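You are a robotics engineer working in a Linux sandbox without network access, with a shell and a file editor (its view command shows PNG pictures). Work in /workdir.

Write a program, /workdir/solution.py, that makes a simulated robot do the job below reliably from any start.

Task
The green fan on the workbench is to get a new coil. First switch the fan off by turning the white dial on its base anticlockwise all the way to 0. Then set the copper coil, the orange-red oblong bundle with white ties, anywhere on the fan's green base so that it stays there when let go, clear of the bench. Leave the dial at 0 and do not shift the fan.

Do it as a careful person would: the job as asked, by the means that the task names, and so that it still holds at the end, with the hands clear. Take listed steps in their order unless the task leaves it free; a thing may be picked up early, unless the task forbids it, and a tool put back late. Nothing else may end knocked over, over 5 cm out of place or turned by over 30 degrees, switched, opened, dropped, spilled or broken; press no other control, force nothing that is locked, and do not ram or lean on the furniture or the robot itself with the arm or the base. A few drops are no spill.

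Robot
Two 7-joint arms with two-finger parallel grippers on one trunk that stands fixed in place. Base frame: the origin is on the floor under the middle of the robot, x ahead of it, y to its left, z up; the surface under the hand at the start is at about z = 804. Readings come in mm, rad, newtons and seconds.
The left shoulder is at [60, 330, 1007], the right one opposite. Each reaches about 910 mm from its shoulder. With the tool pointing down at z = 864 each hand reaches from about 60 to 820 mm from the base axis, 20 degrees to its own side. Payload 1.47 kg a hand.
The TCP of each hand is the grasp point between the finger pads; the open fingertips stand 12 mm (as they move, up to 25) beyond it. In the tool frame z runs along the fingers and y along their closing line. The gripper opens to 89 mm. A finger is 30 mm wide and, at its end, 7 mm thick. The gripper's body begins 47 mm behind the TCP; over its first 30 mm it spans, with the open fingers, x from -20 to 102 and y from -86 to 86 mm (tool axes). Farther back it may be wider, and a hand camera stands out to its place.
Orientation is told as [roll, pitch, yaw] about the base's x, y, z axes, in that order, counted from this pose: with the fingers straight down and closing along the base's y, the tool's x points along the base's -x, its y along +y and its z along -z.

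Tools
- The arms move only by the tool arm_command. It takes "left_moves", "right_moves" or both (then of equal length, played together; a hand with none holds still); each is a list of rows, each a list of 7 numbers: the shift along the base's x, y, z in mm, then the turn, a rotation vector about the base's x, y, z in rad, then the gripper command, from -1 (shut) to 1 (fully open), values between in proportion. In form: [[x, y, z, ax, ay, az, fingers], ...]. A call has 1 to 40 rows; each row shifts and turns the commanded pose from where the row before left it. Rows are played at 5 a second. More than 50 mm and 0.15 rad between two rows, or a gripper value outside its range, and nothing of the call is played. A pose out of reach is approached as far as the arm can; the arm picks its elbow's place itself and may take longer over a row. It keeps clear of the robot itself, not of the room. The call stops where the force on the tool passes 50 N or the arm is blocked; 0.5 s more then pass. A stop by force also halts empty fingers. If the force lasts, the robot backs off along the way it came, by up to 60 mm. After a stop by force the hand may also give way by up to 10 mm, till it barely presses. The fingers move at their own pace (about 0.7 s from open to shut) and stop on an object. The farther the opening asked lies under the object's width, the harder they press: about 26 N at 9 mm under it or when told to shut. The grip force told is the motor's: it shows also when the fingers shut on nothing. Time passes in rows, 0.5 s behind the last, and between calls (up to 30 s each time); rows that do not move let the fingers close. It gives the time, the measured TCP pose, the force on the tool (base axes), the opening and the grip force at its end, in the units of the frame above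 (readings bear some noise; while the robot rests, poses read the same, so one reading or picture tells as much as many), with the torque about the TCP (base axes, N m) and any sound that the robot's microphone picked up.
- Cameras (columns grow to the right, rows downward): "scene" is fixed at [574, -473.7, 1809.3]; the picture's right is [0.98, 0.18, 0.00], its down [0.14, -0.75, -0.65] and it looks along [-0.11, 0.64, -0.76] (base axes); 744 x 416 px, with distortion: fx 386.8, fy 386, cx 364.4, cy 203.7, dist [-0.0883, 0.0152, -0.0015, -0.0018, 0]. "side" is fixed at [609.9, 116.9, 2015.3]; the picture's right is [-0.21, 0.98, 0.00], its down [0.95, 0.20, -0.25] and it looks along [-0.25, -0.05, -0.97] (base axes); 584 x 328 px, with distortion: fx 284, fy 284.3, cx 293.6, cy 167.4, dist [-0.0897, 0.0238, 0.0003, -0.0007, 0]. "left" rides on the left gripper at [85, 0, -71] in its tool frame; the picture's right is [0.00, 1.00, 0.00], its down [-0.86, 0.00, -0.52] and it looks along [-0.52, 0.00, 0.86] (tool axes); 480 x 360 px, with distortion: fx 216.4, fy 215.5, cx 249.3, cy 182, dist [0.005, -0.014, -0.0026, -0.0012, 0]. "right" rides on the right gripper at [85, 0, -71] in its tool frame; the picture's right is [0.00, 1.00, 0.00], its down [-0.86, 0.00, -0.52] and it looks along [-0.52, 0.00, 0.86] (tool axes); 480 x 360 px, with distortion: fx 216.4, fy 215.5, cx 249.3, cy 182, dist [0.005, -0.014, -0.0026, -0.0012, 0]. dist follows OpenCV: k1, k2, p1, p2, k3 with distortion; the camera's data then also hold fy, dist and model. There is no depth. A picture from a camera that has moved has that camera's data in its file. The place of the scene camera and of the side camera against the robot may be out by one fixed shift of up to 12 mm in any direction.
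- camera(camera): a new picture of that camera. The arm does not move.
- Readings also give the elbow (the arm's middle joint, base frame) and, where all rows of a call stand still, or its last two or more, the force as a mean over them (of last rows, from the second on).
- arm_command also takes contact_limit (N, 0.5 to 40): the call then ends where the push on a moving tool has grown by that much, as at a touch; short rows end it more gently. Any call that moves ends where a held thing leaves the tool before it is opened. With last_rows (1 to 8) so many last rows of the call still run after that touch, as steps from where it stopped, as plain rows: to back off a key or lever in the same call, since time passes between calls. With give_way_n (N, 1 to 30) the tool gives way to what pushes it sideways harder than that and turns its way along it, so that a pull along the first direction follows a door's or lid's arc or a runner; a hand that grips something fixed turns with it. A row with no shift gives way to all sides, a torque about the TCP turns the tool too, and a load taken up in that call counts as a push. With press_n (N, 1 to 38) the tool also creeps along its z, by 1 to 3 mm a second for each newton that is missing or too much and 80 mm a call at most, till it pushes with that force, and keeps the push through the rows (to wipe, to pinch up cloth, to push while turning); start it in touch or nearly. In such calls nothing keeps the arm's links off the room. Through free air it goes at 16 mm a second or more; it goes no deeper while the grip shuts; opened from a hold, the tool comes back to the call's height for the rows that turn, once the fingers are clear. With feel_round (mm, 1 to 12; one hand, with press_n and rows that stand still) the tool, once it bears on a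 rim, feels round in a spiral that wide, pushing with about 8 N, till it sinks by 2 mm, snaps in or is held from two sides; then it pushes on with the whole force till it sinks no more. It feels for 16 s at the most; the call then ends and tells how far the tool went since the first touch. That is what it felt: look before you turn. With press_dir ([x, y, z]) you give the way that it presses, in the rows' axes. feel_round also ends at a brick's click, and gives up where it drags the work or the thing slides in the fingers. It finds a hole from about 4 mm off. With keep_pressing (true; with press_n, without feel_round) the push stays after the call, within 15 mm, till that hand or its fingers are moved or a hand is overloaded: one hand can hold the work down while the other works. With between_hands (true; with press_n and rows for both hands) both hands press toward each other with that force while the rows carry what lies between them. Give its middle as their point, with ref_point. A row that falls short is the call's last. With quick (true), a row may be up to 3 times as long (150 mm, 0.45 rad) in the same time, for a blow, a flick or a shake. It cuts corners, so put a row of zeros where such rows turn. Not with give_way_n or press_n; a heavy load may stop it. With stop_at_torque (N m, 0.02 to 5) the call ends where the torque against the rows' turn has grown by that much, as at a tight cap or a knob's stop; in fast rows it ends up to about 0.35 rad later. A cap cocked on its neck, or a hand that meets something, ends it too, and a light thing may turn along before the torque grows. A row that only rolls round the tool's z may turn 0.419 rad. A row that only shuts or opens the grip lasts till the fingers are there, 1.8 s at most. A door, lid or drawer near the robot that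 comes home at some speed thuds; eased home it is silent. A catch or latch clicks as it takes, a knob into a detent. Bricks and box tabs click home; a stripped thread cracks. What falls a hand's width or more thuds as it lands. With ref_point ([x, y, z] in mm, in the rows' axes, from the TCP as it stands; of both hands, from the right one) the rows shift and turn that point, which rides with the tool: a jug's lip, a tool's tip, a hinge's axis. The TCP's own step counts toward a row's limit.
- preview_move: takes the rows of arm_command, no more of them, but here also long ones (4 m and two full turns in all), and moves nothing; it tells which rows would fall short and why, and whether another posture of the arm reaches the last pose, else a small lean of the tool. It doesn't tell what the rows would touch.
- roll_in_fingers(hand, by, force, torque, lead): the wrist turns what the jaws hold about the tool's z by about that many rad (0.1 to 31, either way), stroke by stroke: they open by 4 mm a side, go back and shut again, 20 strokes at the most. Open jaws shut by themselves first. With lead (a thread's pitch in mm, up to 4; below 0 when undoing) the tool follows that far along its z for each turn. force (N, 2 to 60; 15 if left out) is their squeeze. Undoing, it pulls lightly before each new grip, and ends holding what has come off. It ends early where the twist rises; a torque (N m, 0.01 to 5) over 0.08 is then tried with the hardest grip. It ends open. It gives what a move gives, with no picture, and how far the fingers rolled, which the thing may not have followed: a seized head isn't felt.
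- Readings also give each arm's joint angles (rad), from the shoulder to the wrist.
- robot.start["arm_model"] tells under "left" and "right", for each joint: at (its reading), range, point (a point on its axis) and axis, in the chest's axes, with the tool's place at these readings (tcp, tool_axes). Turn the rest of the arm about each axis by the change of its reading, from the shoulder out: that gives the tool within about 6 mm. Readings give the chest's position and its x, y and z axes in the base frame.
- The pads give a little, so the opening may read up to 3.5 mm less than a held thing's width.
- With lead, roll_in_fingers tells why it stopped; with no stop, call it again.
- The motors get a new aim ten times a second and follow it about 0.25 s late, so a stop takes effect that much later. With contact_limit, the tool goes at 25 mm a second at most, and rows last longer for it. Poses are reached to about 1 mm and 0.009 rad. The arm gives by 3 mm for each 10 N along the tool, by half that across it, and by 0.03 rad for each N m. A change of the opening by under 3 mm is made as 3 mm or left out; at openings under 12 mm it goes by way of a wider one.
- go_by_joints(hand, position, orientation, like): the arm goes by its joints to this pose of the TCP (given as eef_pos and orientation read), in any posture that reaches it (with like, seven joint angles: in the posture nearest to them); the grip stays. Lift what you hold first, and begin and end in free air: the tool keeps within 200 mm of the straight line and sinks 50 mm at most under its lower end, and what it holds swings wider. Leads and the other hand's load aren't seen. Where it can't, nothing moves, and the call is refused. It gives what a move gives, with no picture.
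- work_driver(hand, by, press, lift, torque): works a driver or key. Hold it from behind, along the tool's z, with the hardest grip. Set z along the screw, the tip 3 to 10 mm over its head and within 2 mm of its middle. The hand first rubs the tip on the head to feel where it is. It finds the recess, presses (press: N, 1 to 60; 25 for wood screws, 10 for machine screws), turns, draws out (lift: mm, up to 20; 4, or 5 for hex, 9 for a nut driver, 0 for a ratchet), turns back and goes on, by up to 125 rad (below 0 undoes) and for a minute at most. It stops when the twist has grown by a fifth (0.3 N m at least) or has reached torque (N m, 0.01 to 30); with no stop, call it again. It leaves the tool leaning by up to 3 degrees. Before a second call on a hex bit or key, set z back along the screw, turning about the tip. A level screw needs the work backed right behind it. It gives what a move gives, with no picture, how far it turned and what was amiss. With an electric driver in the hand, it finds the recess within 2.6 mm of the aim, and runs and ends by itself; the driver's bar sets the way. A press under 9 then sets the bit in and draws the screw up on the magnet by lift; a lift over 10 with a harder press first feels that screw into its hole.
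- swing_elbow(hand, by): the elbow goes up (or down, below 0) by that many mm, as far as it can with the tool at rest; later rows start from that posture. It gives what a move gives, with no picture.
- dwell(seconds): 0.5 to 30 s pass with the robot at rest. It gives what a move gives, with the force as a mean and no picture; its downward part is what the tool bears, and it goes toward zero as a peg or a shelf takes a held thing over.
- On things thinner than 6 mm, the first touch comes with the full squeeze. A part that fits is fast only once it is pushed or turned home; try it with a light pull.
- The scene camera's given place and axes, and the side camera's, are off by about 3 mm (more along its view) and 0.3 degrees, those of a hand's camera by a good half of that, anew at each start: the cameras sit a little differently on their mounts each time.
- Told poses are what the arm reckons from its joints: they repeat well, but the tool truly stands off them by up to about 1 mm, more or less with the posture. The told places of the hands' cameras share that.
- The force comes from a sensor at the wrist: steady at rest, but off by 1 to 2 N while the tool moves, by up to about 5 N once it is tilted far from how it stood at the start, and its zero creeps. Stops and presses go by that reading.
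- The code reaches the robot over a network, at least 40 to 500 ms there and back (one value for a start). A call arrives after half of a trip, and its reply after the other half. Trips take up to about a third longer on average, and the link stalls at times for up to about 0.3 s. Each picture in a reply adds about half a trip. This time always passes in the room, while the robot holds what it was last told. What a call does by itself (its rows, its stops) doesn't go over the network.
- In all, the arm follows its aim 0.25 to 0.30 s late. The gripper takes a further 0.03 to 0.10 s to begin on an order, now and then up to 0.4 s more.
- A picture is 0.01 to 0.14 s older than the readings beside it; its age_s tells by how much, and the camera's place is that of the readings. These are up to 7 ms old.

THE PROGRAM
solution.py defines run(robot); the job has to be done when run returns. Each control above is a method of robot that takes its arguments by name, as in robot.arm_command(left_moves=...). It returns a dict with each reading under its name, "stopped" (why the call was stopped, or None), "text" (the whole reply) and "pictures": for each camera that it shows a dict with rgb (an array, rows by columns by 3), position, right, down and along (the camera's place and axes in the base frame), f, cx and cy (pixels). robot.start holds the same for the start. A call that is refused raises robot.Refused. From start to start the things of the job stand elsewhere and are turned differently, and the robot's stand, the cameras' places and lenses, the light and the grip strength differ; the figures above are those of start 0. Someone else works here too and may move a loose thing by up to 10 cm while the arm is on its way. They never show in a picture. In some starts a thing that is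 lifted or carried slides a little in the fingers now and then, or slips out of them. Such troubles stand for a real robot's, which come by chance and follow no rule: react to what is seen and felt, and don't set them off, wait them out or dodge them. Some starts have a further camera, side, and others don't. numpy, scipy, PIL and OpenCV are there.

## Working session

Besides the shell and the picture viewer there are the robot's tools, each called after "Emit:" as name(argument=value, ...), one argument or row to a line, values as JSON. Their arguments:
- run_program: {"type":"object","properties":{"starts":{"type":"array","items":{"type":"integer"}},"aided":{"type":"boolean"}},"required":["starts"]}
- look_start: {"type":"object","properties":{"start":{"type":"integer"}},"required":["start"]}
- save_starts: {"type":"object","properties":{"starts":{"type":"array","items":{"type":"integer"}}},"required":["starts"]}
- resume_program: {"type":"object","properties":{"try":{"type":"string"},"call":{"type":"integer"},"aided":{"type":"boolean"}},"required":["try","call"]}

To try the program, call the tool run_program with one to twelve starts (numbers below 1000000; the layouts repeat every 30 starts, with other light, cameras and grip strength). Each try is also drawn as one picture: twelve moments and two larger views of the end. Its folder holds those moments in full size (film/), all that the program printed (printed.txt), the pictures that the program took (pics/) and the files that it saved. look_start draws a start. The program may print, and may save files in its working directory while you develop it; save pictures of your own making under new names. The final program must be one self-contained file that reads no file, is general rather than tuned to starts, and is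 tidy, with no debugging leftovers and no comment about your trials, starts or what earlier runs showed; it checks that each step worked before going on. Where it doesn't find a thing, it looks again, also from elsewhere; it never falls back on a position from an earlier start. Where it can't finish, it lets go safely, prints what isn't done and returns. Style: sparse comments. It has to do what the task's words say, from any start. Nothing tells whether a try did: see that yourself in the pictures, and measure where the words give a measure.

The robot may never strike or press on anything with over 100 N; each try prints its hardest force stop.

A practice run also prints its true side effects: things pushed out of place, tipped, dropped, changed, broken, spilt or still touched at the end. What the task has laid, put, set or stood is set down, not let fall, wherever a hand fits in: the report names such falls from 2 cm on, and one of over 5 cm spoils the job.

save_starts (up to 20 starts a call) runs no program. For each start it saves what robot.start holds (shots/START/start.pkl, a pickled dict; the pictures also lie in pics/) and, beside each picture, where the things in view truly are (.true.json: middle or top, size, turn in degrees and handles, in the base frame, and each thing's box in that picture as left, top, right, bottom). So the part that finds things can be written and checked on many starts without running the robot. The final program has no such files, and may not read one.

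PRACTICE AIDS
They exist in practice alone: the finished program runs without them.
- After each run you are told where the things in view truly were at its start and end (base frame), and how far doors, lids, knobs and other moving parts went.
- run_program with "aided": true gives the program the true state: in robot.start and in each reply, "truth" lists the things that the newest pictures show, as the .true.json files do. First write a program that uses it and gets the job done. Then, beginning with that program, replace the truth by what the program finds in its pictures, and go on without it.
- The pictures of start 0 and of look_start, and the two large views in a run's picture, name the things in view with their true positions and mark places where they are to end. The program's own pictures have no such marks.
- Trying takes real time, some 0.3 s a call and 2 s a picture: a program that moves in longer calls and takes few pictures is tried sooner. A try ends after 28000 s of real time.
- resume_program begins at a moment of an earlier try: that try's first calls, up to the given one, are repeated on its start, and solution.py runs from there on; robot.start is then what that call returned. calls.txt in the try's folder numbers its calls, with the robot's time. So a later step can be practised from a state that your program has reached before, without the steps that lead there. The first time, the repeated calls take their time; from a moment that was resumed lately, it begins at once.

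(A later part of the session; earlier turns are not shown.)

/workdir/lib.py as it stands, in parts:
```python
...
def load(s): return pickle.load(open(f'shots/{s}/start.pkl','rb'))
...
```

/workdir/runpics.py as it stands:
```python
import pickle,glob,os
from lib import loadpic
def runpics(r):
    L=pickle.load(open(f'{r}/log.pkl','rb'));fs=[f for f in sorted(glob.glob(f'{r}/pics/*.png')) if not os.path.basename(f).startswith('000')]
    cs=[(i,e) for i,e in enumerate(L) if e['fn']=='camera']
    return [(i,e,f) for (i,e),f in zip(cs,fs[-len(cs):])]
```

View /workdir/v/a.png

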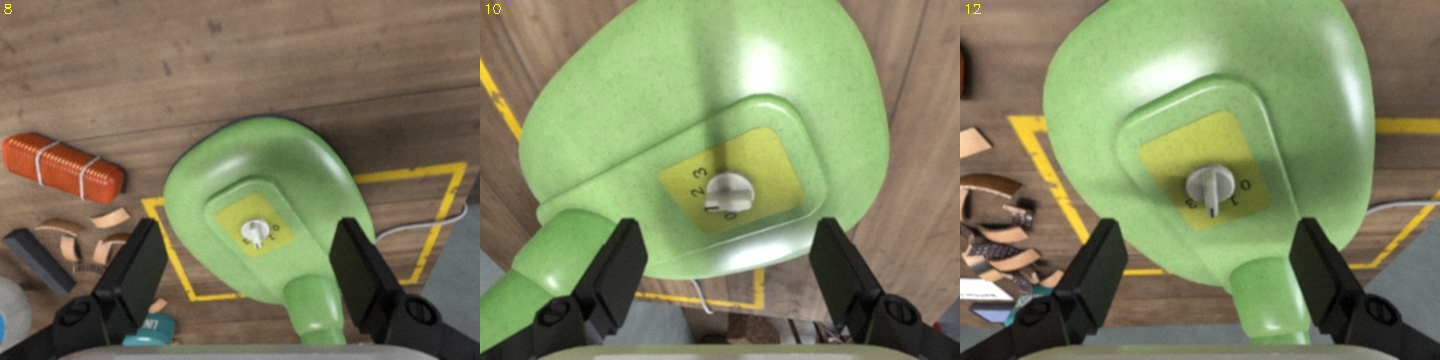

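```bash
cd /workdir && cat p2.py
```

```text
# ---------------------------------------------------------------- moving

class Arm:
    def __init__(self, robot, name):
        self.robot, self.name = robot, name
        self.side = 1 if name == "left" else -1
        self.state = robot.start
        joint = np.array(robot.start["arm_model"][name]["point"][0])
        self.shoulder = np.array(robot.start["chest position"]) + joint @ np.array(robot.start["chest axes"])
        self.opening = OPEN

    def reading(self, key):
        return np.array(self.state[f"{self.name}_{key}"], float)

    @property
    def pose(self):
        """The measured pose, its yaw wound the way the last joint is."""
        position = self.reading("eef_pos")
        turn = Rotation.from_euler("xyz", self.reading("orientation")).as_matrix()
        lean = np.arctan2(norm(turn[:2, 2]), turn[2, 2]) * heading(bearing(turn[:, 2]))
        yaw = bearing((tipped(0.0, lean).T @ turn)[:, 0])
        wound = bearing(position - self.shoulder) + np.pi + self.side * self.reading("joint angles")[6]
        return np.r_[position, wound + wrap(yaw - wound), lean]

    def unwound(self, pose):
        return np.r_[pose[:3], bearing(pose[:3] - self.shoulder) + np.pi + twist(self.shoulder, pose), pose[4:]]

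    def rows(self, goals, step=35.0, turn=0.13):
        poses = [self.pose]
        for goal in goals:
            change = goal - poses[-1]
            count = int(max(norm(change[:3]) / step, (abs(change[3]) + norm(change[4:])) / turn)) + 1
            poses.extend(np.linspace(poses[-1], goal, count + 1)[1:])
        return [np.r_[b[:3] - a[:3], Rotation.from_matrix(tool_axes(b) @ tool_axes(a).T).as_rotvec(),
                      2 * self.opening / OPEN - 1].tolist() for a, b in zip(poses, poses[1:])]

    def play(self, rows, **limits):
        for first in range(0, len(rows), 40):
            self.state = self.robot.arm_command(**{f"{self.name}_moves": rows[first:first + 40]}, **limits)
            if self.state["stopped"]:
                break
        return self.state["stopped"]

    def feel(self, goal, step=35.0, turn=0.13, **limits):
        """Move until the goal or a touch; tells whether there was a touch."""
        return bool(self.play(self.rows([goal], step, turn), **limits))

    def move(self, *goals, step=35.0, **limits):
        stopped = self.play(self.rows(goals, step), **limits)
        if stopped or norm(self.pose[:3] - goals[-1][:3]) > 12:
            raise Trouble(stopped or f"the {self.name} hand fell short of its goal")

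    def can_move(self, *goals):
        reply = self.robot.preview_move(**{f"{self.name}_moves": self.rows(goals, 100.0, 0.4)})
        return "fall short" not in reply["text"]

    def grip(self, opening):
        self.opening = float(np.clip(opening, 0, OPEN))
        self.play([[0.0] * 6 + [2 * self.opening / OPEN - 1]] * 2)

    def holds_coil(self):
        return self.opening == 0 and 28 < self.reading("width") < 65

    def raise_elbow(self):
        try:
            self.state = self.robot.swing_elbow(hand=self.name, by=120)
        except self.robot.Refused:
            pass

    def lookout(self, inward, radius):
        """A pose high over the arm's own side, clear of the other arm's work."""
        pose = self.pose
        winding = np.sign(pose[3] - bearing(pose[:3] - self.shoulder) - np.pi)
        way = -self.side * inward
        return np.r_[self.shoulder + at_height(radius * heading(way), 310.0), way + np.pi + winding * 150 * DEG, 0, 0]


# ---------------------------------------------------------------- the job

class Job:
    def __init__(self, robot):
        self.robot = robot
        self.arms = [Arm(robot, "left"), Arm(robot, "right")]
        self.arm = None
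        self.fan = None
        self.coil_home = None
        self.jaw_margins = cycle((13, 24, 9))
        self.sag_limits = cycle((12, 14, 18, 26))
        self.dial_at_zero = False
        self.coil_laid = False
        self.coil_seated = False

    def look(self, camera=None):
        camera = camera or self.arm.name
        return Picture(self.robot.camera(camera=camera)["pictures"][camera])

    def search(self, find, name):
        """Try all cameras; if that fails, look again from other places."""
        for view in (None, None, (0, 210), (25 * DEG, 240), (45 * DEG, 280)):
            if view:
                self.use(None)
                for arm in self.arms:
                    self.travel(arm, arm.lookout(*view))
            found = find([self.look(camera) for camera in self.robot.start["pictures"]])
            if found:
                return found
        raise Trouble(f"the {name} is not to be seen")

    def route(self, arm, goal):
        """Poses that lead to the goal clear of the fan's cage, or None."""
        start, goal = arm.pose, arm.unwound(goal)
        if self.fan is None:
            return [goal]
        count = int(max(norm(goal[:3] - start[:3]) / 30, abs(goal[3] - start[3]) / 0.24)) + 2
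        try:
            return list(bent_clear(arm.shoulder, self.fan, np.linspace(start, goal, count))[1:])
        except Trouble:
            return None

    def travel(self, arm, goal):
        route = self.route(arm, goal)
        if route is None:
            raise Trouble("there is no free way past the fan's cage")
        arm.move(*route)

    def use(self, arm):
        """Work with this arm from now on, with the other one out of its way."""
        if arm is not self.arm:
            for other in [self.arm] if self.arm else self.arms:
                if other is not arm:
                    self.travel(other, other.lookout(0, 210))
            self.arm = arm

    def overlook_fan(self):
        way = bearing(self.fan.origin - self.arm.shoulder)
        yaw = way + self.arm.side * 25 * DEG
        pose = np.r_[self.fan.origin + at_height(-105 * heading(yaw), 130.0), yaw, 0, 0]
        while norm(wrist_point(self.arm.shoulder, pose) - self.arm.shoulder) > STRETCH_RANGE[1] - 20:
            pose[:2] -= 10 * heading(way)
        self.travel(self.arm, pose)

    def measure_fan(self):
        """The fan's pose (None if its label is not made out) and the dial's setting, from a close picture."""
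        picture = self.look()
        rough = find_fan([picture], self.fan.origin[2])
        if rough and norm(rough.origin - self.fan.origin) < 30:
            rough.yaw = self.fan.yaw
        fan = (rough and fit_label(picture, rough)) or fit_label(picture, self.fan)
        return fan, read_dial(picture, fan or self.fan)

    def spot_fan(self, pictures):
        fan = find_fan(pictures, BENCH_Z + BASE_HEIGHT)
        if fan and not self.coil_home:
            self.coil_home = best_coil(pictures, fan)
        return fan

    def approach_dial(self):
        """Locate the fan, first from afar and then from near, and choose how to lean over its dial."""
        self.fan = self.search(self.spot_fan, "fan")
        plan = plan_dial(self.arms, self.fan)
        if plan is None:
            raise Trouble("the dial is out of reach")
        self.use(plan[0])
        self.overlook_fan()
        self.arm.raise_elbow()
        fan, setting = self.measure_fan()
        self.fan = fan or self.fan
        return (plan_dial([self.arm], self.fan) or plan)[1], setting if fan else 80 * DEG

    def centre_on_dial(self, yaws, lean):
        """Two pictures with the hand rolled between them cancel the error of the camera's mount."""
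        fans, settings, equations = [], [], []
        for yaw in yaws:
            hover = backed(dial_pose(self.fan, yaw, lean), DIAL_HOVER)
            self.travel(self.arm, hover)
            fan, setting = self.measure_fan()
            if fan is None:
                raise Trouble("the dial's label cannot be made out")
            self.fan = fan
            fans.append(fan)
            settings.append(setting)
            equations.append(np.hstack([np.eye(3), tool_axes(hover)[:, :2]]))
        if norm(fans[0].origin - fans[1].origin) > 12:
            raise Trouble("the pictures of the dial do not agree")
        solved = np.linalg.lstsq(np.vstack(equations), np.concatenate([fan.origin for fan in fans]), rcond=None)[0]
        self.fan = Fan(solved[:3], fans[0].yaw + wrap(fans[1].yaw - fans[0].yaw) / 2)
        return settings

    def switch_off(self):
        lean, setting = self.approach_dial()
        arm = self.arm
        sweep = max(setting, 70 * DEG)
        halfway = dial_pose(self.fan, self.fan.yaw + ZERO_MARK - sweep / 2, lean)
        flip = np.pi * (abs(twist(arm.shoulder, halfway)) + sweep / 2 > 155 * DEG)
        last_yaw = self.fan.yaw + ZERO_MARK + flip
        settings = self.centre_on_dial((last_yaw, last_yaw - sweep), lean)
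        setting = settings[int(np.mean(settings) > sweep / 2)]  # the view along the ridge reads best

        hold = arm.unwound(dial_pose(self.fan, self.fan.yaw + ZERO_MARK + flip - setting, lean))
        arm.move(backed(hold, DIAL_HOVER))
        arm.grip(20)
        arm.move(backed(hold, 22))
        touched = arm.feel(backed(hold, -14), step=1.2, contact_limit=3)
        short = (hold[:3] - arm.pose[:3]) @ tool_axes(hold)[:, 2]
        if not touched or short > 6:
            raise Trouble("the fingers did not get down beside the dial's ridge")
        rise = (short + 2 + 3 * np.sin(norm(lean))) * -tool_axes(hold)[:, 2]
        self.fan.origin += rise
        hold = shifted(hold, rise)
        arm.move(hold)

        # The jaws keep some play round the ridge, so that they cannot drag the fan.
        arm.grip(13)
        if arm.feel(shifted(hold, turn=setting - 4 * DEG), turn=3 * DEG, contact_limit=7, stop_at_torque=0.3):
            raise Trouble("the dial stuck before 0")
        arm.feel(shifted(hold, turn=setting + 9 * DEG), turn=0.6 * DEG, contact_limit=4, stop_at_torque=0.08)
        arm.grip(22)
        arm.move(backed(shifted(hold, turn=setting), DIAL_HOVER + 4))
        arm.grip(OPEN)
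        _, setting = self.measure_fan()
        self.overlook_fan()
        if not at_zero(setting):
            raise Trouble("the dial is not seen at 0")
        self.dial_at_zero = True

    def search_coil(self):
        return self.search(lambda pictures: best_coil(pictures, self.fan), "coil")

    def measure_coil(self, near):
        picture = self.look()
        return find_coil(picture, self.fan, picture.slide_to(near, self.fan.bench), 240, 1.0)

    def hover_over(self, coil):
        for arm, yaw, lean, seat_yaw in plan_grasps(self.arms, self.fan, coil):
            grasp = arm.unwound(coil_pose(coil.middle, yaw, lean))
            hover = backed(grasp, COIL_HOVER)
            self.use(arm)
            route = self.route(arm, hover)
            if route and arm.can_move(*route, grasp):
                arm.move(*route)
                if norm(arm.pose[:3] - hover[:3]) > 2:
                    arm.move(hover)
                return grasp, seat_yaw
        raise Trouble("the coil is out of reach")

    def reach_round_coil(self):
        """Bring the open fingers down either side of the coil, following it if it has been moved."""
        coil = None
        for _ in range(6):
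            aim = coil or self.search_coil()
            grasp, seat_yaw = self.hover_over(aim)
            coil = self.measure_coil(aim.middle)
            if coil and coil.lies_like(aim, 4):
                break
        else:
            raise Trouble("the coil is not where the cameras put it")
        arm = self.arm
        self.coil_home = self.coil_home or coil
        coil = coil.facing(grasp[3])
        grasp = coil_pose(coil.middle, coil.yaw, lean_along(grasp))
        # By the base the jaws may lack room or the coil may lie rolled, so the opening varies from go to go.
        by_base = self.fan.skyline(coil.footprint(20)) > self.fan.bench
        arm.grip(2 * coil.half[1] + (next(self.jaw_margins) if by_base else 17))
        if arm.feel(grasp, step=4, contact_limit=4):
            arm.move(backed(arm.pose, 2))
        seen = track_coil(self.look(), coil)
        if arm.pose[2] - grasp[2] > 31 or not (seen and seen.lies_like(coil, 12)):
            raise Trouble("the coil is not between the fingers")
        return Hold(arm.pose, coil), seat_yaw if arm.pose[2] - grasp[2] < 15 else None

    def check_hold(self):
        if not self.arm.holds_coil():
            raise Trouble("the coil is not in the fingers")

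    def lift_coil(self, hold):
        """Grip and lift the coil, and check by weight and by sight that it came along."""
        arm = self.arm
        unloaded = arm.reading("wrist_force")[2]
        arm.grip(0)
        self.check_hold()
        hold.update(self.look(), arm.pose)
        arm.move(shifted(arm.pose, LIFT * UP), step=10)
        self.check_hold()
        sag = hold.update(self.look(), arm.pose)
        if sag > next(self.sag_limits) or unloaded - arm.reading("wrist_force")[2] < 0.8:
            raise Trouble("the coil slid in the fingers")

    def carry_coil(self, hold, place, yaw):
        """Carry the coil low, looking how it hangs before it passes over the fan and again at the end."""
        arm = self.arm
        path = swung_in(self.fan, arm.pose, arm.unwound(hold.laying(place, yaw, 0)))
        path = bent_clear(arm.shoulder, self.fan, np.array([hold.skimming(pose, self.fan) for pose in path]))
        climb = np.argmax(path[:, 2] > path[0, 2] + 1)
        for stretch in np.split(path, [climb]) if climb > 3 else [path]:
            arm.move(*(hold.skimming(pose, self.fan) for pose in stretch))
            self.check_hold()
            hold.update(self.look(), arm.pose)

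    def lay_coil(self, hold, place, yaw):
        """Level the coil as far as the arm can, lower it until it bears and let go."""
        arm = self.arm
        for share in (1, 0.6, 0.3, 0):
            laid = arm.unwound(hold.laying(place, yaw, share))
            above = shifted(laid, CARRY * UP)
            if lean_along(laid) < 52 * DEG and workable(arm.shoulder, self.fan, laid, above):
                break
        arm.move(above, step=12)
        touched = arm.feel(shifted(laid, -25 * UP), step=2.5, contact_limit=4)
        self.check_hold()
        if not touched:
            raise Trouble("the coil found no support")
        arm.grip(arm.reading("width") + 13)
        arm.move(backed(arm.pose, 60 / np.cos(lean_along(laid))), step=12)
        arm.grip(OPEN)

    def seat_coil(self):
        self.coil_laid = self.coil_seated = False
        hold, seat_yaw = self.reach_round_coil()
        target = self.fan.world(SEAT), seat_yaw
        if seat_yaw is None:
            target = plan_stopover(self.arms, self.arm, self.fan, lean_along(hold.pose), self.coil_home)
            if target is None:
                raise Trouble("no grasp lets the coil be laid on the base")
        self.lift_coil(hold)
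        self.carry_coil(hold, *target)
        self.lay_coil(hold, *target)
        self.coil_laid = seat_yaw is not None

    def let_go(self):
        """Set down whatever is held, then draw the hand out."""
        arm = self.arm
        if arm is None or arm.opening == OPEN:
            return
        if arm.holds_coil():
            arm.feel(shifted(arm.pose, (self.fan.bench + 26 - arm.pose[2]) * UP), step=3, contact_limit=4)
        if arm.opening < 20:
            arm.grip(arm.reading("width") + 12)
        arm.feel(backed(arm.pose, 55), step=12)
        arm.grip(OPEN)

    def inspect(self):
        """See where the fan stands, whether its dial is still at 0 and whether the coil lies on its flat top."""
        self.overlook_fan()
        fan, setting = self.measure_fan()
        if fan and norm(fan.origin[:2] - self.fan.origin[:2]) > 18:
            self.fan = Fan(at_height(fan.origin[:2], self.fan.origin[2]), fan.yaw)
        coil = (self.coil_laid and self.measure_coil(self.fan.world(SEAT))) or self.search_coil()
        self.coil_seated = bool(np.all(np.abs(self.fan.local(coil.middle) - SEAT)[:2] < [30, 35]))
        if self.coil_seated and not at_zero(setting):
            self.dial_at_zero = False
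            raise Trouble("the dial is no longer seen at 0")

    def attempt(self, *steps):
        try:
            for step in steps:
                step()
        except (Trouble, self.robot.Refused) as trouble:
            print(f"Setback: {trouble}")

    def run(self):
        try:
            for _ in range(12):
                if not self.dial_at_zero:
                    self.attempt(self.let_go, self.switch_off)
                if self.dial_at_zero:
                    self.attempt(self.let_go, self.seat_coil)
                    self.attempt(self.let_go, self.inspect)
                if self.dial_at_zero and self.coil_laid and self.coil_seated:
                    break
        finally:
            self.attempt(self.let_go, lambda: self.use(None))
            print("The dial is at 0." if self.dial_at_zero else "Not done: the dial is not at 0.")
            print("The coil lies on the fan's base." if self.coil_seated else "Not done: the coil is not on the base.")


def run(robot):
    Job(robot).run()
```

```bash
cd /workdir && cat p1.py
```

```text
"""Switch the green fan off at its dial, then lay the copper coil on the fan's base.

Lengths are in mm, angles in rad. A tool pose is [x, y, z, yaw, lean_x, lean_y]: the lean is the angle
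by which the wrist tips from the vertical, as a horizontal vector.
"""
from dataclasses import dataclass, replace
from itertools import cycle, product

import cv2
import numpy as np
from scipy.ndimage import map_coordinates
from scipy.optimize import least_squares
from scipy.spatial.transform import Rotation

DEG = np.pi / 180
UP = np.array([0.0, 0.0, 1.0])
BENCH_Z = 802.0
SEARCH_MIDDLE, SEARCH_HALF = (560.0, 0.0), 520.0

FINGERS_DOWN = np.diag([-1.0, 1.0, -1.0])
OPEN = 89.0
UPPER_ARM, FOREARM, WRIST_OFFSET, TOOL_LENGTH = 297.7, 351.2, 76.0, 247.0
STRETCH_RANGE = (200.0, 634.0)
CLEARANCE, DIAL_HOVER, COIL_HOVER, LIFT, CARRY = 32.0, 26.0, 80.0, 28.0, 35.0

# Fan frame: origin under the dial on the flat top of the base, x toward the column.
BASE_HEIGHT, BASE_MIDDLE, BASE_HALF = 58.0, np.array([60.0, 0.0]), np.array([172.0, 132.0])
LABEL_HALF, LABEL_TAPER, LABEL_CORNER = (47.6, 35.4), 0.031, 10.8
DISC_RADIUS, DISC_TOP, RIDGE_TOP = 17.5, 8.0, 21.0
ZERO_MARK = 60 * DEG
COLUMN_FOOT, COLUMN_AXIS, COLUMN_RADIUS = np.array([160.0, 0, 0]), np.array([0.24, 0, 0.971]), 36.0
CAGE_MIDDLE, CAGE_AXIS = np.array([155.0, -58, 476]), np.array([-0.838, -0.359, 0.410])
SEAT = np.array([68.0, 0.0, 0.0])

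COIL_HALF, COIL_CORNER = np.array([65.0, 24.5, 18.0]), 11.0


class Trouble(Exception):
    """A step did not work."""


# ---------------------------------------------------------------- geometry

def wrap(angle):
    return (angle + np.pi) % (2 * np.pi) - np.pi


def heading(angle):
    return np.stack([np.cos(angle), np.sin(angle)], -1)


def bearing(vector):
    return np.arctan2(vector[1], vector[0])


def norm(vectors):
    return np.linalg.norm(vectors, axis=-1)


def at_height(points, z):
    return np.concatenate([points, np.full(np.shape(points)[:-1] + (1,), z)], -1)


def tipped(yaw, lean=(0.0, 0.0)):
    return (Rotation.from_rotvec([-lean[1], lean[0], 0]) * Rotation.from_rotvec(yaw * UP)).as_matrix()


def tool_axes(pose):
    return tipped(pose[3], pose[4:]) @ FINGERS_DOWN


def lean_along(pose):
    return pose[4:] @ heading(pose[3])


def shifted(pose, shift=(0, 0, 0), turn=0.0):
    return pose + np.r_[shift, turn, 0, 0]


def backed(pose, distance):
    return shifted(pose, -distance * tool_axes(pose)[:, 2])


@dataclass
class Fan:
    origin: np.ndarray
    yaw: float

    @property
    def bench(self):
        return self.origin[2] - BASE_HEIGHT

    def world(self, points):
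        return self.origin + np.asarray(points) @ tipped(self.yaw).T

    def local(self, points):
        return (np.asarray(points) - self.origin) @ tipped(self.yaw)

    def ground(self, points):
        """Height of the domed base, or else the bench, under the points."""
        outward = (np.abs((self.local(points)[..., :2] - BASE_MIDDLE) / BASE_HALF) ** 3).sum(-1)
        return self.bench + BASE_HEIGHT * np.sqrt(np.clip(1 - outward, 0, 1))

    def skyline(self, points):
        """Height of the highest thing under the points, the dial included."""
        over_dial = norm(self.local(points)[:, :2]).min() < 2 * DISC_RADIUS
        return self.origin[2] + RIDGE_TOP if over_dial else self.ground(points).max()

    def cage_distance(self, points):
        offset = self.local(points) - CAGE_MIDDLE
        ahead = offset @ CAGE_AXIS
        radial = norm(np.cross(offset, CAGE_AXIS))
        return np.minimum(np.hypot(np.maximum(radial - 150, 0), ahead),
                          np.hypot(np.maximum(radial - 60, 0), ahead - 25)) - 50

    def column_distance(self, points):
        return norm(np.cross(self.local(points) - COLUMN_FOOT, COLUMN_AXIS)) - COLUMN_RADIUS


@dataclass
class Coil:
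    middle: np.ndarray
    yaw: float
    half: np.ndarray
    pitch: float = 0.0
    misfit: float = 0.0

    @property
    def axes(self):
        return tipped(self.yaw, self.pitch * heading(self.yaw))

    @property
    def bottom(self):
        return self.middle[2] - np.abs(self.axes[2]) @ self.half

    def facing(self, yaw):
        """The same coil, told from the end that lies toward this yaw."""
        flips = round((yaw - self.yaw) / np.pi)
        return replace(self, yaw=self.yaw + flips * np.pi, pitch=self.pitch * (-1) ** flips)

    def carried(self, start, end):
        """The coil after riding with the tool from one pose to another."""
        return replace(self, middle=end[:3] + tool_axes(end) @ tool_axes(start).T @ (self.middle - start[:3]),
                       yaw=self.yaw + end[3] - start[3], pitch=self.pitch + lean_along(end) - lean_along(start))

    def footprint(self, grow):
        grid = np.array(list(product(np.linspace(-1, 1, 7), (-1, 0, 1), (0,))))
        return self.middle + grid * (self.half + grow) @ self.axes.T

    def lies_like(self, other, tolerance):
        swing = COIL_HALF[0] * abs(np.sin(self.yaw - other.yaw))
        return max(norm(self.middle[:2] - other.middle[:2]), swing) < tolerance


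# ---------------------------------------------------------------- seeing

class Picture:
    def __init__(self, data):
        self.rgb = np.ascontiguousarray(data["rgb"], np.float32) / 255
        self.position = np.array(data["position"], float)
        self.axes = np.array([data["right"], data["down"], data["along"]], float)
        self.focal = np.array([data["f"], data.get("fy", data["f"])], float)
        self.centre = np.array([data["cx"], data["cy"]], float)
        self.dist = np.array(data.get("dist", np.zeros(5)), float)

    def pixels(self, points):
        seen = (points - self.position) @ self.axes.T
        depth = np.maximum(seen[..., 2], 1.0)
        x, y = seen[..., 0] / depth, seen[..., 1] / depth
        k1, k2, p1, p2, k3 = self.dist
        r2 = np.minimum(x * x + y * y, 2.5)
        gain = 1 + r2 * (k1 + r2 * (k2 + r2 * k3))
        bent = np.stack([x * gain + 2 * p1 * x * y + p2 * (r2 + 2 * x * x),
                         y * gain + 2 * p2 * x * y + p1 * (r2 + 2 * y * y)], -1)
        return np.where(seen[..., 2:] > 0.2 * norm(seen)[..., None], self.centre + self.focal * bent, -1e3)

    def shows(self, points):
        """Which points lie inside the picture, above the strip that the gripper's body hides."""
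        rows, columns = self.rgb.shape[:2]
        pixels = self.pixels(points)
        return np.all((pixels > 4) & (pixels < [columns - 5, rows - 32]), -1)

    def top_view(self, middle, half, z, step):
        """The plane at height z as seen from above: its colours and its points."""
        ticks = np.arange(-half, half + step / 2, step)
        points = at_height(np.stack(np.meshgrid(ticks, ticks), -1) + middle[:2], z)
        return cv2.remap(self.rgb, self.pixels(points).astype(np.float32), None, cv2.INTER_LINEAR), points

    def slide_to(self, points, z):
        """Move points along their lines of sight to height z."""
        rays = points - self.position
        return self.position + rays * (z - self.position[2]) / rays[..., 2:]


def disc(radius):
    return cv2.getStructuringElement(cv2.MORPH_ELLIPSE, (2 * radius + 1,) * 2)


def opened(mask, radius):
    return cv2.morphologyEx(np.uint8(mask), cv2.MORPH_OPEN, disc(radius))


def contours(mask):
    return cv2.findContours(mask, cv2.RETR_EXTERNAL, cv2.CHAIN_APPROX_NONE)[0]


def fan_colours(rgb):
    """Masks of the green plastic and of the yellow label, by hue relative to the plastic's own."""
    hue, saturation, value = cv2.split(cv2.cvtColor(rgb, cv2.COLOR_RGB2HSV))
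    coloured = (saturation > 0.12) & (value > 0.2)
    greenish = coloured & (saturation > 0.25) & (hue > 72) & (hue < 120)
    tint = np.median(hue[greenish]) if greenish.any() else 88.0
    return (coloured & (hue >= tint - 13) & (hue < tint + 30),
            coloured & (saturation > 0.22) & (hue < tint - 13) & (hue > tint - 40))


def spot_dial(picture, z, step=4.0):
    """The place on the plane z that is ringed by yellow and then by green, and how clearly so."""
    rgb, points = picture.top_view(SEARCH_MIDDLE, SEARCH_HALF, z, step)
    radius = np.hypot(*np.mgrid[-20:21, -20:21]) * step
    score = 1.0
    for mask, (inner, outer) in zip(fan_colours(rgb), ((58, 80), (21, 34))):
        ring = np.float32((radius >= inner) & (radius <= outer))
        score = score * cv2.filter2D(np.float32(mask), -1, ring / ring.sum(), borderType=cv2.BORDER_CONSTANT)
    peak = np.unravel_index(score.argmax(), score.shape)
    return score[peak], points[peak]


def find_fan(pictures, z):
    """Rough pose of the fan, or None."""
    spots = [(*spot_dial(picture, z), picture) for picture in pictures]
    top_score, best, _ = max(spots, key=lambda spot: spot[0])
    if top_score < 0.4:
        return None
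    spots = [spot for spot in spots if spot[0] > 0.6 * top_score and norm(spot[1] - best) < 70]
    across = [0.1 * np.outer(UP, UP)]
    for _, point, picture in spots:
        ray = (point - picture.position) / norm(point - picture.position)
        across.append(np.eye(3) - np.outer(ray, ray))
    targets = [matrix @ point for matrix, point in zip(across, [best] + [spot[1] for spot in spots])]
    origin = np.linalg.lstsq(np.vstack(across), np.concatenate(targets), rcond=None)[0]

    rim = heading(np.arange(0, 360, 5) * DEG)
    rim = BASE_HALF * np.sign(rim) * np.abs(rim) ** (2 / 3)
    rings = ((0.8, -22, 1), (0.88, -32, 1), (0.95, -42, 1), (1.05, -52, -1), (1.12, -55, -1), (1.2, -58, -1))
    outline = np.array([at_height(BASE_MIDDLE + scale * rim, height) for scale, height, _ in rings])
    fans = [Fan(origin, yaw) for yaw in np.arange(-180, 180, 2) * DEG]
    points = np.array([fan.world(outline) for fan in fans])
    score = 0.0
    for _, _, picture in spots:
        pixels = picture.pixels(points)
        green = map_coordinates(np.float32(fan_colours(picture.rgb)[0]), [pixels[..., 1], pixels[..., 0]],
                                order=1, cval=0.5)
        score = score + green.mean(-1) @ [sign for _, _, sign in rings]
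    return fans[score.argmax()]


def fit_label(picture, fan):
    """Exact pose of the fan from the outline of the dial's label in a close picture, or None."""
    rgb, points = picture.top_view(fan.origin, 85, fan.origin[2], 0.5)
    green, yellow = fan_colours(cv2.GaussianBlur(rgb, (0, 0), 1.5))
    outlines = contours(opened(yellow, 4))
    if not outlines:
        return None
    columns, rows = max(outlines, key=cv2.contourArea)[:, 0].T
    beside_green = cv2.dilate(opened(green, 3), disc(2))
    edge = points[rows, columns][beside_green[rows, columns] > 0]
    if len(edge) < 200:
        return None

    def off_outline(state):
        x, y, _ = Fan(state[:3], state[3]).local(picture.slide_to(edge, state[2])).T
        out = np.stack([np.abs(x) - LABEL_HALF[0], np.abs(y) - LABEL_HALF[1] - LABEL_TAPER * x], -1) + LABEL_CORNER
        return norm(np.maximum(out, 0)) + np.minimum(out.max(-1), 0) - LABEL_CORNER

    state = np.r_[fan.origin, fan.yaw]
    for scale in (3.0, 0.5):
        state = least_squares(off_outline, state, loss="cauchy", f_scale=scale, x_scale=[1, 1, 1, 0.02]).x
    if (np.abs(off_outline(state)) < 1.2).sum() < 280 or norm(state[:3] - fan.origin) > 50:
        return None
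    return Fan(state[:3], state[3])


def read_dial(picture, fan):
    """How far the dial stands clockwise of the 0 mark, by the direction in which its ridge's edges run."""
    angles = np.arange(-90, 90) * DEG
    patch = at_height(np.stack(np.meshgrid(np.arange(-12, 13), np.arange(-7, 8)), -1), DISC_TOP + 4)
    pixels = picture.pixels(np.array([Fan(fan.origin, fan.yaw + angle).world(patch) for angle in angles]))
    edges = np.diff(map_coordinates(picture.rgb.mean(-1), [pixels[..., 1], pixels[..., 0]]), axis=1)
    straightness = (edges.mean(-1) ** 2).sum(-1) / (edges ** 2 + 1e-9).mean(-1).sum(-1)
    return ZERO_MARK - angles[straightness.argmax()]


def at_zero(setting):
    return -12 * DEG < setting < 5 * DEG


def copper(rgb):
    """Mask of the copper colour, without its faint glow on the fingers."""
    red, green, blue = cv2.split(cv2.GaussianBlur(rgb, (0, 0), 1.0))
    mask = ((red - 2 * green + blue > 0.075 * (red + green) + 0.012) & (red > 1.36 * green)
            & (green - blue > 0.08 * (red - blue)))
    if mask.any():
        mask &= red - green > 0.3 * np.median((red - green)[mask])
    return np.uint8(mask)


def fit_coil(picture, outline, guess):
    """Fit a rounded box so that the lines of sight through the outline just graze it."""
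    rays = np.stack([picture.slide_to(outline, guess.middle[2] + z) for z in np.arange(-45, 46, 3.0)])

    def posed(state):
        return replace(guess, middle=state[:3], yaw=state[3], pitch=state[4])

    def off_surface(state):
        out = np.abs((rays - state[:3]) @ posed(state).axes) - guess.half + COIL_CORNER
        gaps = (norm(np.maximum(out, 0)) + np.minimum(out.max(-1), 0) - COIL_CORNER).min(0)
        return np.r_[gaps, np.repeat([(state[2] - guess.middle[2]) / 25, state[4] / 0.8], 4)]

    state = least_squares(off_surface, np.r_[guess.middle, guess.yaw, 0.0], loss="soft_l1", max_nfev=30,
                          x_scale=[1, 1, 3, 0.02, 0.1]).x
    return replace(posed(state), misfit=np.sqrt(np.mean(off_surface(state) ** 2)))


def settled(coil, picture, fan):
    """Size alone tells distance poorly, so take the coil's height mainly from what it lies on."""
    ground = fan.ground(coil.middle + np.outer(np.linspace(-1, 1, 7), coil.half[0] * coil.axes[:, 0]))
    rest = (ground + ground[::-1]).max() / 2 + coil.half[2]
    on_fan = ground.max() > fan.bench
    z = np.clip(coil.middle[2], rest - 4 * on_fan, rest + 10 * on_fan)
    return replace(coil, middle=picture.slide_to(coil.middle, z), pitch=coil.pitch * on_fan)


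def copper_outlines(picture, middle, half, z, step):
    """Outlines of the coil-sized copper patches at height z, with ties and glare bridged to several degrees."""
    rgb, points = picture.top_view(middle, half, z, step)
    patchy, outlines = cv2.medianBlur(copper(rgb), 5), []
    for bridge, convex in ((3, False), (8, False), (8, True)):
        mask = cv2.morphologyEx(patchy, cv2.MORPH_CLOSE, disc(round(bridge / step)))
        for patch in contours(mask):
            cv2.fillPoly(mask, [cv2.convexHull(patch) if convex else patch], 1)
        outlines += contours(opened(mask, round(6 / step)))
    return [points[outline[:, 0, 1], outline[:, 0, 0]][::max(1, len(outline) // 80)]
            for outline in outlines if 3500 < cv2.contourArea(outline) * step ** 2 < 25000]


def find_coil(picture, fan, middle=SEARCH_MIDDLE, half=SEARCH_HALF, step=2.0):
    """The copper-coloured patch that best fits the shape of the coil at rest, or None."""
    found = []
    for outline in copper_outlines(picture, middle, half, fan.bench + COIL_HALF[2], step):
        centre, size, angle = cv2.minAreaRect(np.float32(outline[:, :2]))
        uncut = picture.shows(outline)
        if uncut.mean() < 0.6:
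            continue
        for shape, handicap in ((COIL_HALF, 0.0), (COIL_HALF[[0, 2, 1]], 0.5)):
            coil = Coil(np.r_[centre, outline[0, 2]], (angle + 90 * (size[0] < size[1])) * DEG, shape)
            for _ in range(3):
                coil.middle = picture.slide_to(coil.middle, fan.ground(coil.middle) + shape[2])
            coil = fit_coil(picture, outline[uncut], coil)
            found.append((coil.misfit + handicap, coil))
    misfit, coil = min(found, key=lambda entry: entry[0], default=(np.inf, None))
    return settled(coil, picture, fan) if misfit < 5.5 else None


def best_coil(pictures, fan):
    coils = filter(None, (find_coil(picture, fan) for picture in pictures))
    return min(coils, key=lambda coil: coil.misfit, default=None)


def track_coil(picture, coil):
    """Refit a coil that is expected about here, or None."""
    outlines = (line[picture.shows(line)] for line in copper_outlines(picture, coil.middle, 140, coil.middle[2], 1.0))
    fits = [fit_coil(picture, outline, coil) for outline in outlines if len(outline) > 20]
    return min((fit for fit in fits if fit.misfit < 4), key=lambda fit: fit.misfit, default=None)


@dataclass
class Hold:
    """How the coil sits in the fingers: where it is and where the hand's camera sees it, at one tool pose."""
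    pose: np.ndarray
    coil: Coil
    seen: Coil = None

    def update(self, picture, pose):
        """Take in a new picture; tells how far the coil has sunk in the fingers since the last one."""
        seen = track_coil(picture, self.coil.carried(self.pose, pose))
        if seen is None:
            return 0.0
        seen = seen.carried(pose, self.pose)
        before, self.seen = self.seen or seen, seen
        slide, swing = seen.middle - before.middle, seen.pitch - before.pitch
        self.coil = replace(self.coil, middle=self.coil.middle + slide, pitch=self.coil.pitch + swing)
        return -slide[2]

    def skimming(self, pose, fan):
        """The pose at the height that carries the coil just clear of what is under it."""
        coil = self.coil.carried(self.pose, pose)
        return shifted(pose, (fan.skyline(coil.footprint(25)) + CARRY - coil.bottom) * UP)

    def laying(self, place, yaw, share):
        """The pose that lays the coil on the place, the wrist undoing this share of its pitch."""
        pose = np.r_[place, yaw, (lean_along(self.pose) - share * self.coil.pitch) * heading(yaw)]
        coil = self.coil.carried(self.pose, pose)
        along = (place - coil.middle)[:2] @ heading(yaw)
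        return shifted(pose, at_height(along * heading(yaw), place[2] - coil.bottom))


# ---------------------------------------------------------------- planning

def wrist_point(shoulder, pose):
    axis = tool_axes(pose)[:, 2]
    flange = pose[:3] - TOOL_LENGTH * axis
    inward = shoulder - flange - axis * ((shoulder - flange) @ axis)
    return flange + WRIST_OFFSET * inward / max(norm(inward), 1e-6)


def in_reach(shoulder, pose):
    return STRETCH_RANGE[0] < norm(wrist_point(shoulder, pose) - shoulder) < STRETCH_RANGE[1]


def clearance(shoulder, pose, fan):
    """Free room between the arm, elbow up, and the fan's cage and column."""
    axes = tool_axes(pose)
    wrist = wrist_point(shoulder, pose)
    stretch = norm(shoulder - wrist)
    inward = (shoulder - wrist) / stretch
    upward = UP - inward * inward[2]
    bend = np.arccos(np.clip((FOREARM ** 2 + stretch ** 2 - UPPER_ARM ** 2) / (2 * FOREARM * stretch), -1, 1))
    forearm = np.cos(bend) * inward + np.sin(bend) * upward / max(norm(upward), 1e-6)
    centres = np.vstack([pose[:3] - np.outer([130, 170, 210, 250], axes[:, 2]),
                         pose[:3] + axes @ [85, 0, -75],
                         wrist + np.outer([0, 80, 160, 240], forearm)])
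    radii = np.array([48] * 4 + [32] + [65] * 4)
    return (np.minimum(fan.cage_distance(centres), fan.column_distance(centres)) - radii).min()


def workable(shoulder, fan, *poses):
    return all(in_reach(shoulder, pose) and clearance(shoulder, pose, fan) > CLEARANCE for pose in poses)


def swung_in(fan, start, end):
    """A path that climbs the base along its slope, so that a coil that slips slides back the way it came."""
    far, near = sorted(fan.local([start[:3], end[:3]]), key=lambda point: point[0])
    bow = fan.world([far[0], near[1], 0])[:2] - (start + end)[:2] / 2
    count = int(max(norm(end[:2] - start[:2]) / 15, abs(end[3] - start[3]) / 0.07)) + 2
    share = np.linspace(0, 1, count)
    return np.linspace(start, end, count) + np.outer(share * (1 - share), np.r_[bow, 0, 0, 0, 0])


def bent_clear(shoulder, fan, path):
    """The path, bowed away from the fan's cage as far as the arm needs."""
    needed = min(CLEARANCE, clearance(shoulder, path[0], fan), clearance(shoulder, path[-1], fan)) - 6
    bow = np.outer(np.sin(np.linspace(0, np.pi, len(path))), np.r_[-heading(fan.yaw), 0, 0, 0, 0])
    for depth in range(0, 200, 20):
        if all(clearance(shoulder, pose, fan) > needed for pose in path + depth * bow):
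            return path + depth * bow
    raise Trouble("there is no free way past the fan's cage")


def twist(shoulder, pose):
    """About how far the wrist's last joint stands from the middle of its range."""
    return wrap(pose[3] - bearing(pose[:3] - shoulder) - np.pi)


def dial_pose(fan, yaw, lean):
    """Fingertips just clear of the dial's disc, either side of its ridge."""
    tips = DISC_TOP + 2 + DISC_RADIUS * np.tan(norm(lean))
    hold = (tips + RIDGE_TOP) / 2
    return backed(np.r_[fan.origin + hold * UP, yaw, lean], 25 - (hold - tips) / np.cos(norm(lean)))


def plan_dial(arms, fan):
    """The arm and the least lean that reach the dial from under the cage, or None."""
    options = []
    for arm in arms:
        for angle in np.arange(4, 28) * DEG:
            poses = [dial_pose(fan, fan.yaw, angle * way) for way in heading(np.arange(0, 360, 10) * DEG)]
            poses = [pose for pose in poses if workable(arm.shoulder, fan, pose, backed(pose, DIAL_HOVER))]
            if poses:
                pose = max(poses, key=lambda pose: clearance(arm.shoulder, pose, fan))
                options.append((angle - 1.2 * DEG * arm.side, arm, pose[4:]))
                break
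    return min(options, key=lambda option: option[0])[1:] if options else None


def coil_pose(middle, yaw, lean):
    """Pads on the coil's flanks, the wrist leaning along its length."""
    return backed(np.r_[middle + UP, yaw, lean * heading(yaw)], 14)


def plan_seat(shoulder, fan, lean):
    """The yaw at which a coil held with this lean can be laid between dial and column, or None."""
    for skew, side in product((20, 25, 15, 30), (1, -1)):
        yaw = fan.yaw + side * (90 + skew) * DEG
        pose = coil_pose(fan.world(SEAT) + COIL_HALF[2] * UP, yaw, lean)
        if abs(twist(shoulder, pose)) < 110 * DEG and workable(shoulder, fan, pose, shifted(pose, CARRY * UP)):
            return yaw
    return None


def plan_grasps(arms, fan, coil):
    """Ways to take the coil as (arm, yaw, lean, yaw to seat it or None), best first."""
    options = []
    for arm, lean in product(arms, np.arange(0, 50, 5) * DEG):
        seat_yaw = plan_seat(arm.shoulder, fan, lean)
        for yaw in (coil.yaw, coil.yaw + np.pi):
            pose = coil_pose(coil.middle, yaw, lean)
            turn = abs(twist(arm.shoulder, pose))
            if turn < 110 * DEG and workable(arm.shoulder, fan, pose, backed(pose, COIL_HOVER)):
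                room = min(clearance(arm.shoulder, backed(pose, COIL_HOVER), fan), 120)
                cost = 20 * (seat_yaw is None) - 2 * arm.side + 3 * abs(lean - 30 * DEG) + 0.5 * turn - room / 100
                options.append((cost, arm, yaw, lean, seat_yaw))
    return [option[1:] for option in sorted(options, key=lambda option: option[0])]


def plan_stopover(arms, arm, fan, lean, home):
    """Place and yaw near the coil's first place at which to put it down for a better grasp, or None."""
    toward_fan = at_height(heading(bearing(fan.origin - home.middle)), 0.0)
    choices = product(range(0, 120, 30), np.arange(-90, 91, 15) * DEG, (0, np.pi))
    for shift, turn, flip in sorted(choices, key=lambda choice: choice[0] + COIL_HALF[0] * abs(choice[1])):
        coil = replace(home, middle=home.middle + shift * toward_fan, yaw=home.yaw + turn + flip)
        pose = coil_pose(coil.middle, coil.yaw, lean)
        if (fan.ground(coil.footprint(30)).max() == fan.bench and abs(twist(arm.shoulder, pose)) < 125 * DEG
                and workable(arm.shoulder, fan, pose, backed(pose, COIL_HOVER))
                and any(grasp[3] is not None for grasp in plan_grasps(arms, fan, coil))):
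            return at_height(coil.middle[:2], fan.bench), coil.yaw
    return None
```

```bash
cd /workdir && ls -d runs/029* 2>/dev/null || ls | head -50; cat mont.py | head -30; cat dbg.py; cat audit.py
```

```text
runs/029_start363
import sys,glob,cv2,numpy as np,os
def mont(ims,out,cols,names=None):
    h=max(i.shape[0] for i in ims);w=max(i.shape[1] for i in ims)
    rows=(len(ims)+cols-1)//cols;M=np.zeros((rows*h,cols*w,3),np.uint8)
    for k,i in enumerate(ims):
        if i.ndim==2:i=cv2.cvtColor(i,cv2.COLOR_GRAY2BGR)
        i=i.copy()
        if names: cv2.putText(i,str(names[k]),(3,13),0,.45,(0,255,255),1)
        M[k//cols*h:k//cols*h+i.shape[0],k%cols*w:k%cols*w+i.shape[1]]=i
    cv2.imwrite(out,M)
if __name__=='__main__':
    out,cols,sc=sys.argv[1],int(sys.argv[2]),float(sys.argv[3]);fs=sys.argv[4:]
    mont([cv2.resize(cv2.imread(f),None,fx=sc,fy=sc,interpolation=cv2.INTER_AREA if sc<1 else cv2.INTER_CUBIC) for f in fs],out,cols,[f.split('/')[1]+' '+os.path.basename(f)[:-4] for f in fs])


import pickle, time, inspect as _insp
class Spy:
    def __init__(s, robot):
        s._r = robot; s.start = robot.start; s.Refused = robot.Refused
        s.log = [dict(fn='start', where=[], kw={}, out={k: v for k, v in robot.start.items() if k != 'pictures'})]
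    def __getattr__(s, n):
        def f(**kw):
            where = [fr.function for fr in _insp.stack(0)[1:9]]
            try:
                out = getattr(s._r, n)(**kw)
            except s.Refused as e:
                s.log.append(dict(fn=n, where=where, kw=kw, out={'stopped': 'REFUSED ' + str(e), 'text': ''})); raise
            job = getattr(s, 'job')
            s.log.append(dict(fn=n, where=where, kw=kw, out={k: v for k, v in out.items() if k != 'pictures'},
                              fan=job.fan and (job.fan.origin.tolist(), float(job.fan.yaw))))
            return out
        return f
def run(robot):
    spy = Spy(robot); spy.job = Job(spy)
    try:
        spy.job.run()
    finally:
        pickle.dump(spy.log, open('log.pkl', 'wb'))
import pickle,sys,glob,numpy as np
from p1 import *
np.set_printoptions(suppress=True,precision=1,linewidth=200)
for r in sorted(sum([glob.glob('runs/'+a) for a in sys.argv[1:]],[])):
    L=pickle.load(open(f'{r}/log.pkl','rb'))
    def T(e,n): return next((t for t in e['out'].get('truth',[]) if t['name']==n),None)
    s=f"{r[5:]} n{len(L)} t{[e['out']['clock'] for e in L if 'clock' in e['out']][-1]:.0f}"
    F=[(max(np.linalg.norm(e['out'][h+'_wrist_force']) for h in('left','right')),i) for i,e in enumerate(L) if 'left_wrist_force' in e['out']]
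    s+=" Fmax %.1f@%d"%max(F)
    for i,e in enumerate(L):
        w=e['where'];o=e['out']
        h='left' if 'left_moves' in e['kw'] else 'right'
        if e['kw'].get('stop_at_torque')==0.08:
            D=T(e,'fan speed dial')
            s+=f" |{h[0]} Tz{o[h+'_wrist_torque'][2]}"+(f" err{np.array(e['fan'][0])-D['pivot']+2*UP} d{D['now']}" if D else '')
        if 'lay_coil' in w and 'grip' in w and 'feel' in L[i-1]['where']:
            a,b=T(L[i-1],'copper coil'),T(L[min(i+2,len(L)-1)],'copper coil')
            s+=f" |{h[0]} Fz{L[i-1]['out'][h+'_wrist_force'][2]}"
            if a and b: s+=f" rel{np.array(b['centre'])-a['centre']} tilt{a['tilt']}>{b['tilt']} at{Fan(np.array(e['fan'][0]),e['fan'][1]).local(b['centre'])}"
        if o.get('stopped') and 'feel' not in w: s+=f" STOP@{i}"
    print(s)
    P=[l.strip()[9:60] for l in open(f'{r}/printed.txt') if not l.startswith('The ')]
    if P: print('    ',P)
```

```bash
cd /workdir && ls runs/029_start363/pics | head -20; cat t8.py | head -40; echo ----; cat t11.py | head -40; python -c "
import pickle
d=pickle.load(open('dial.pkl','rb'));print(type(d),len(d));e=d[0];print(type(e),[type(x) for x in e] if not isinstance(e,dict) else e.keys())"; grep -l dial.pkl *.py
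```

```text
000_left.json
000_left.png
000_right.json
000_right.png
000_scene.json
000_scene.png
000_side.json
000_side.png
001_scene.json
001_scene.png
002_right.json
002_right.png
003_left.json
003_left.png
004_side.json
004_side.png
009_left.json
009_left.png
012_left.json
012_left.png
import sys
from runpics import *
from p1 import *
from mont import mont
np.set_printoptions(suppress=True,precision=1,linewidth=170)
D=[]
for r in sorted(glob.glob('runs/01[0125689]*')+glob.glob('runs/02*')):
  for i,e,f in runpics(r):
    if e['where'][1]!='measure_fan' or 'truth' not in e['out']: continue
    p=Picture(loadpic(f));fan0=Fan(np.array(e['fan'][0]),e['fan'][1]);fan=fit_label(p,fan0)
    T={t['name']:t for t in e['out']['truth']}
    if e['where'][2]=='inspect' and norm(fan0.local(T['copper coil']['centre'])[:2]-SEAT[:2])>25: continue
    D.append((r[5:],i,e['where'][2],p,fan0,fan,T['fan speed dial']['now']))
pickle.dump(D,open('dial.pkl','wb'))
print([(d[0][1:3]+d[0][9:],d[5] and round(read_dial(d[3],d[5])/DEG-d[6])) for d in D if d[2]=='inspect'])
----
import sys,importlib
from p1 import *
from runpics import *
from multiprocessing import Pool
np.set_printoptions(suppress=True,precision=1,linewidth=170)
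M=importlib.import_module(sys.argv[1])
def one(r):
    out=[]
    for i,e,f in runpics(r):
        w=e['where'][1]
        if 'truth' not in e['out'] or w not in('reach_round_coil','lift_coil','carry_coil','measure_coil'): continue
        C={t['name']:t for t in e['out']['truth']}.get('copper coil')
        if not C or 3<C['tilt']<88: continue
        p=Picture(loadpic(f));c0=np.array(C['centre'],float)
        g=M.Coil(c0,bearing(p.axes[0])-np.pi/2,COIL_HALF[[0,2,1]] if 80<C['tilt']<100 else COIL_HALF)
        if w=='measure_coil':
            w+=e['where'][2][:4]
            fan=M.Fan(np.array(e['fan'][0]),e['fan'][1]);c=M.find_coil(p,fan,p.slide_to(c0,fan.bench),240,1.)
        else: c=M.track_coil(p,g)
        out.append((w,r[5:],i,np.r_[(c.middle-c0)@g.axes,c.pitch/DEG,c.misfit] if c else np.full(5,np.nan)))
    return out
R=sum(Pool().map(one,sorted(glob.glob('runs/01[0125689]*')+glob.glob('runs/02*'))),[])
for w in sorted({x[0] for x in R}):
    S=[x for x in R if x[0]==w];E=np.array([x[3] for x in S])
    print(w,len(E),'nan',np.isnan(E[:,0]).sum(),'mean',np.nanmean(E,0),'sd',np.nanstd(E,0),'max',np.nanmax(abs(E),0))
    print('    ',[(x[1],x[2],x[3].round().tolist()) for x in S if not abs(x[3][:3]).max()<13][:5])
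<class 'list'> 285
<class 'tuple'> [<class 'str'>, <class 'int'>, <class 'str'>, <class 'p1.Picture'>, <class 'p1.Fan'>, <class 'p1.Fan'>, <class 'float'>]
t8.py
```

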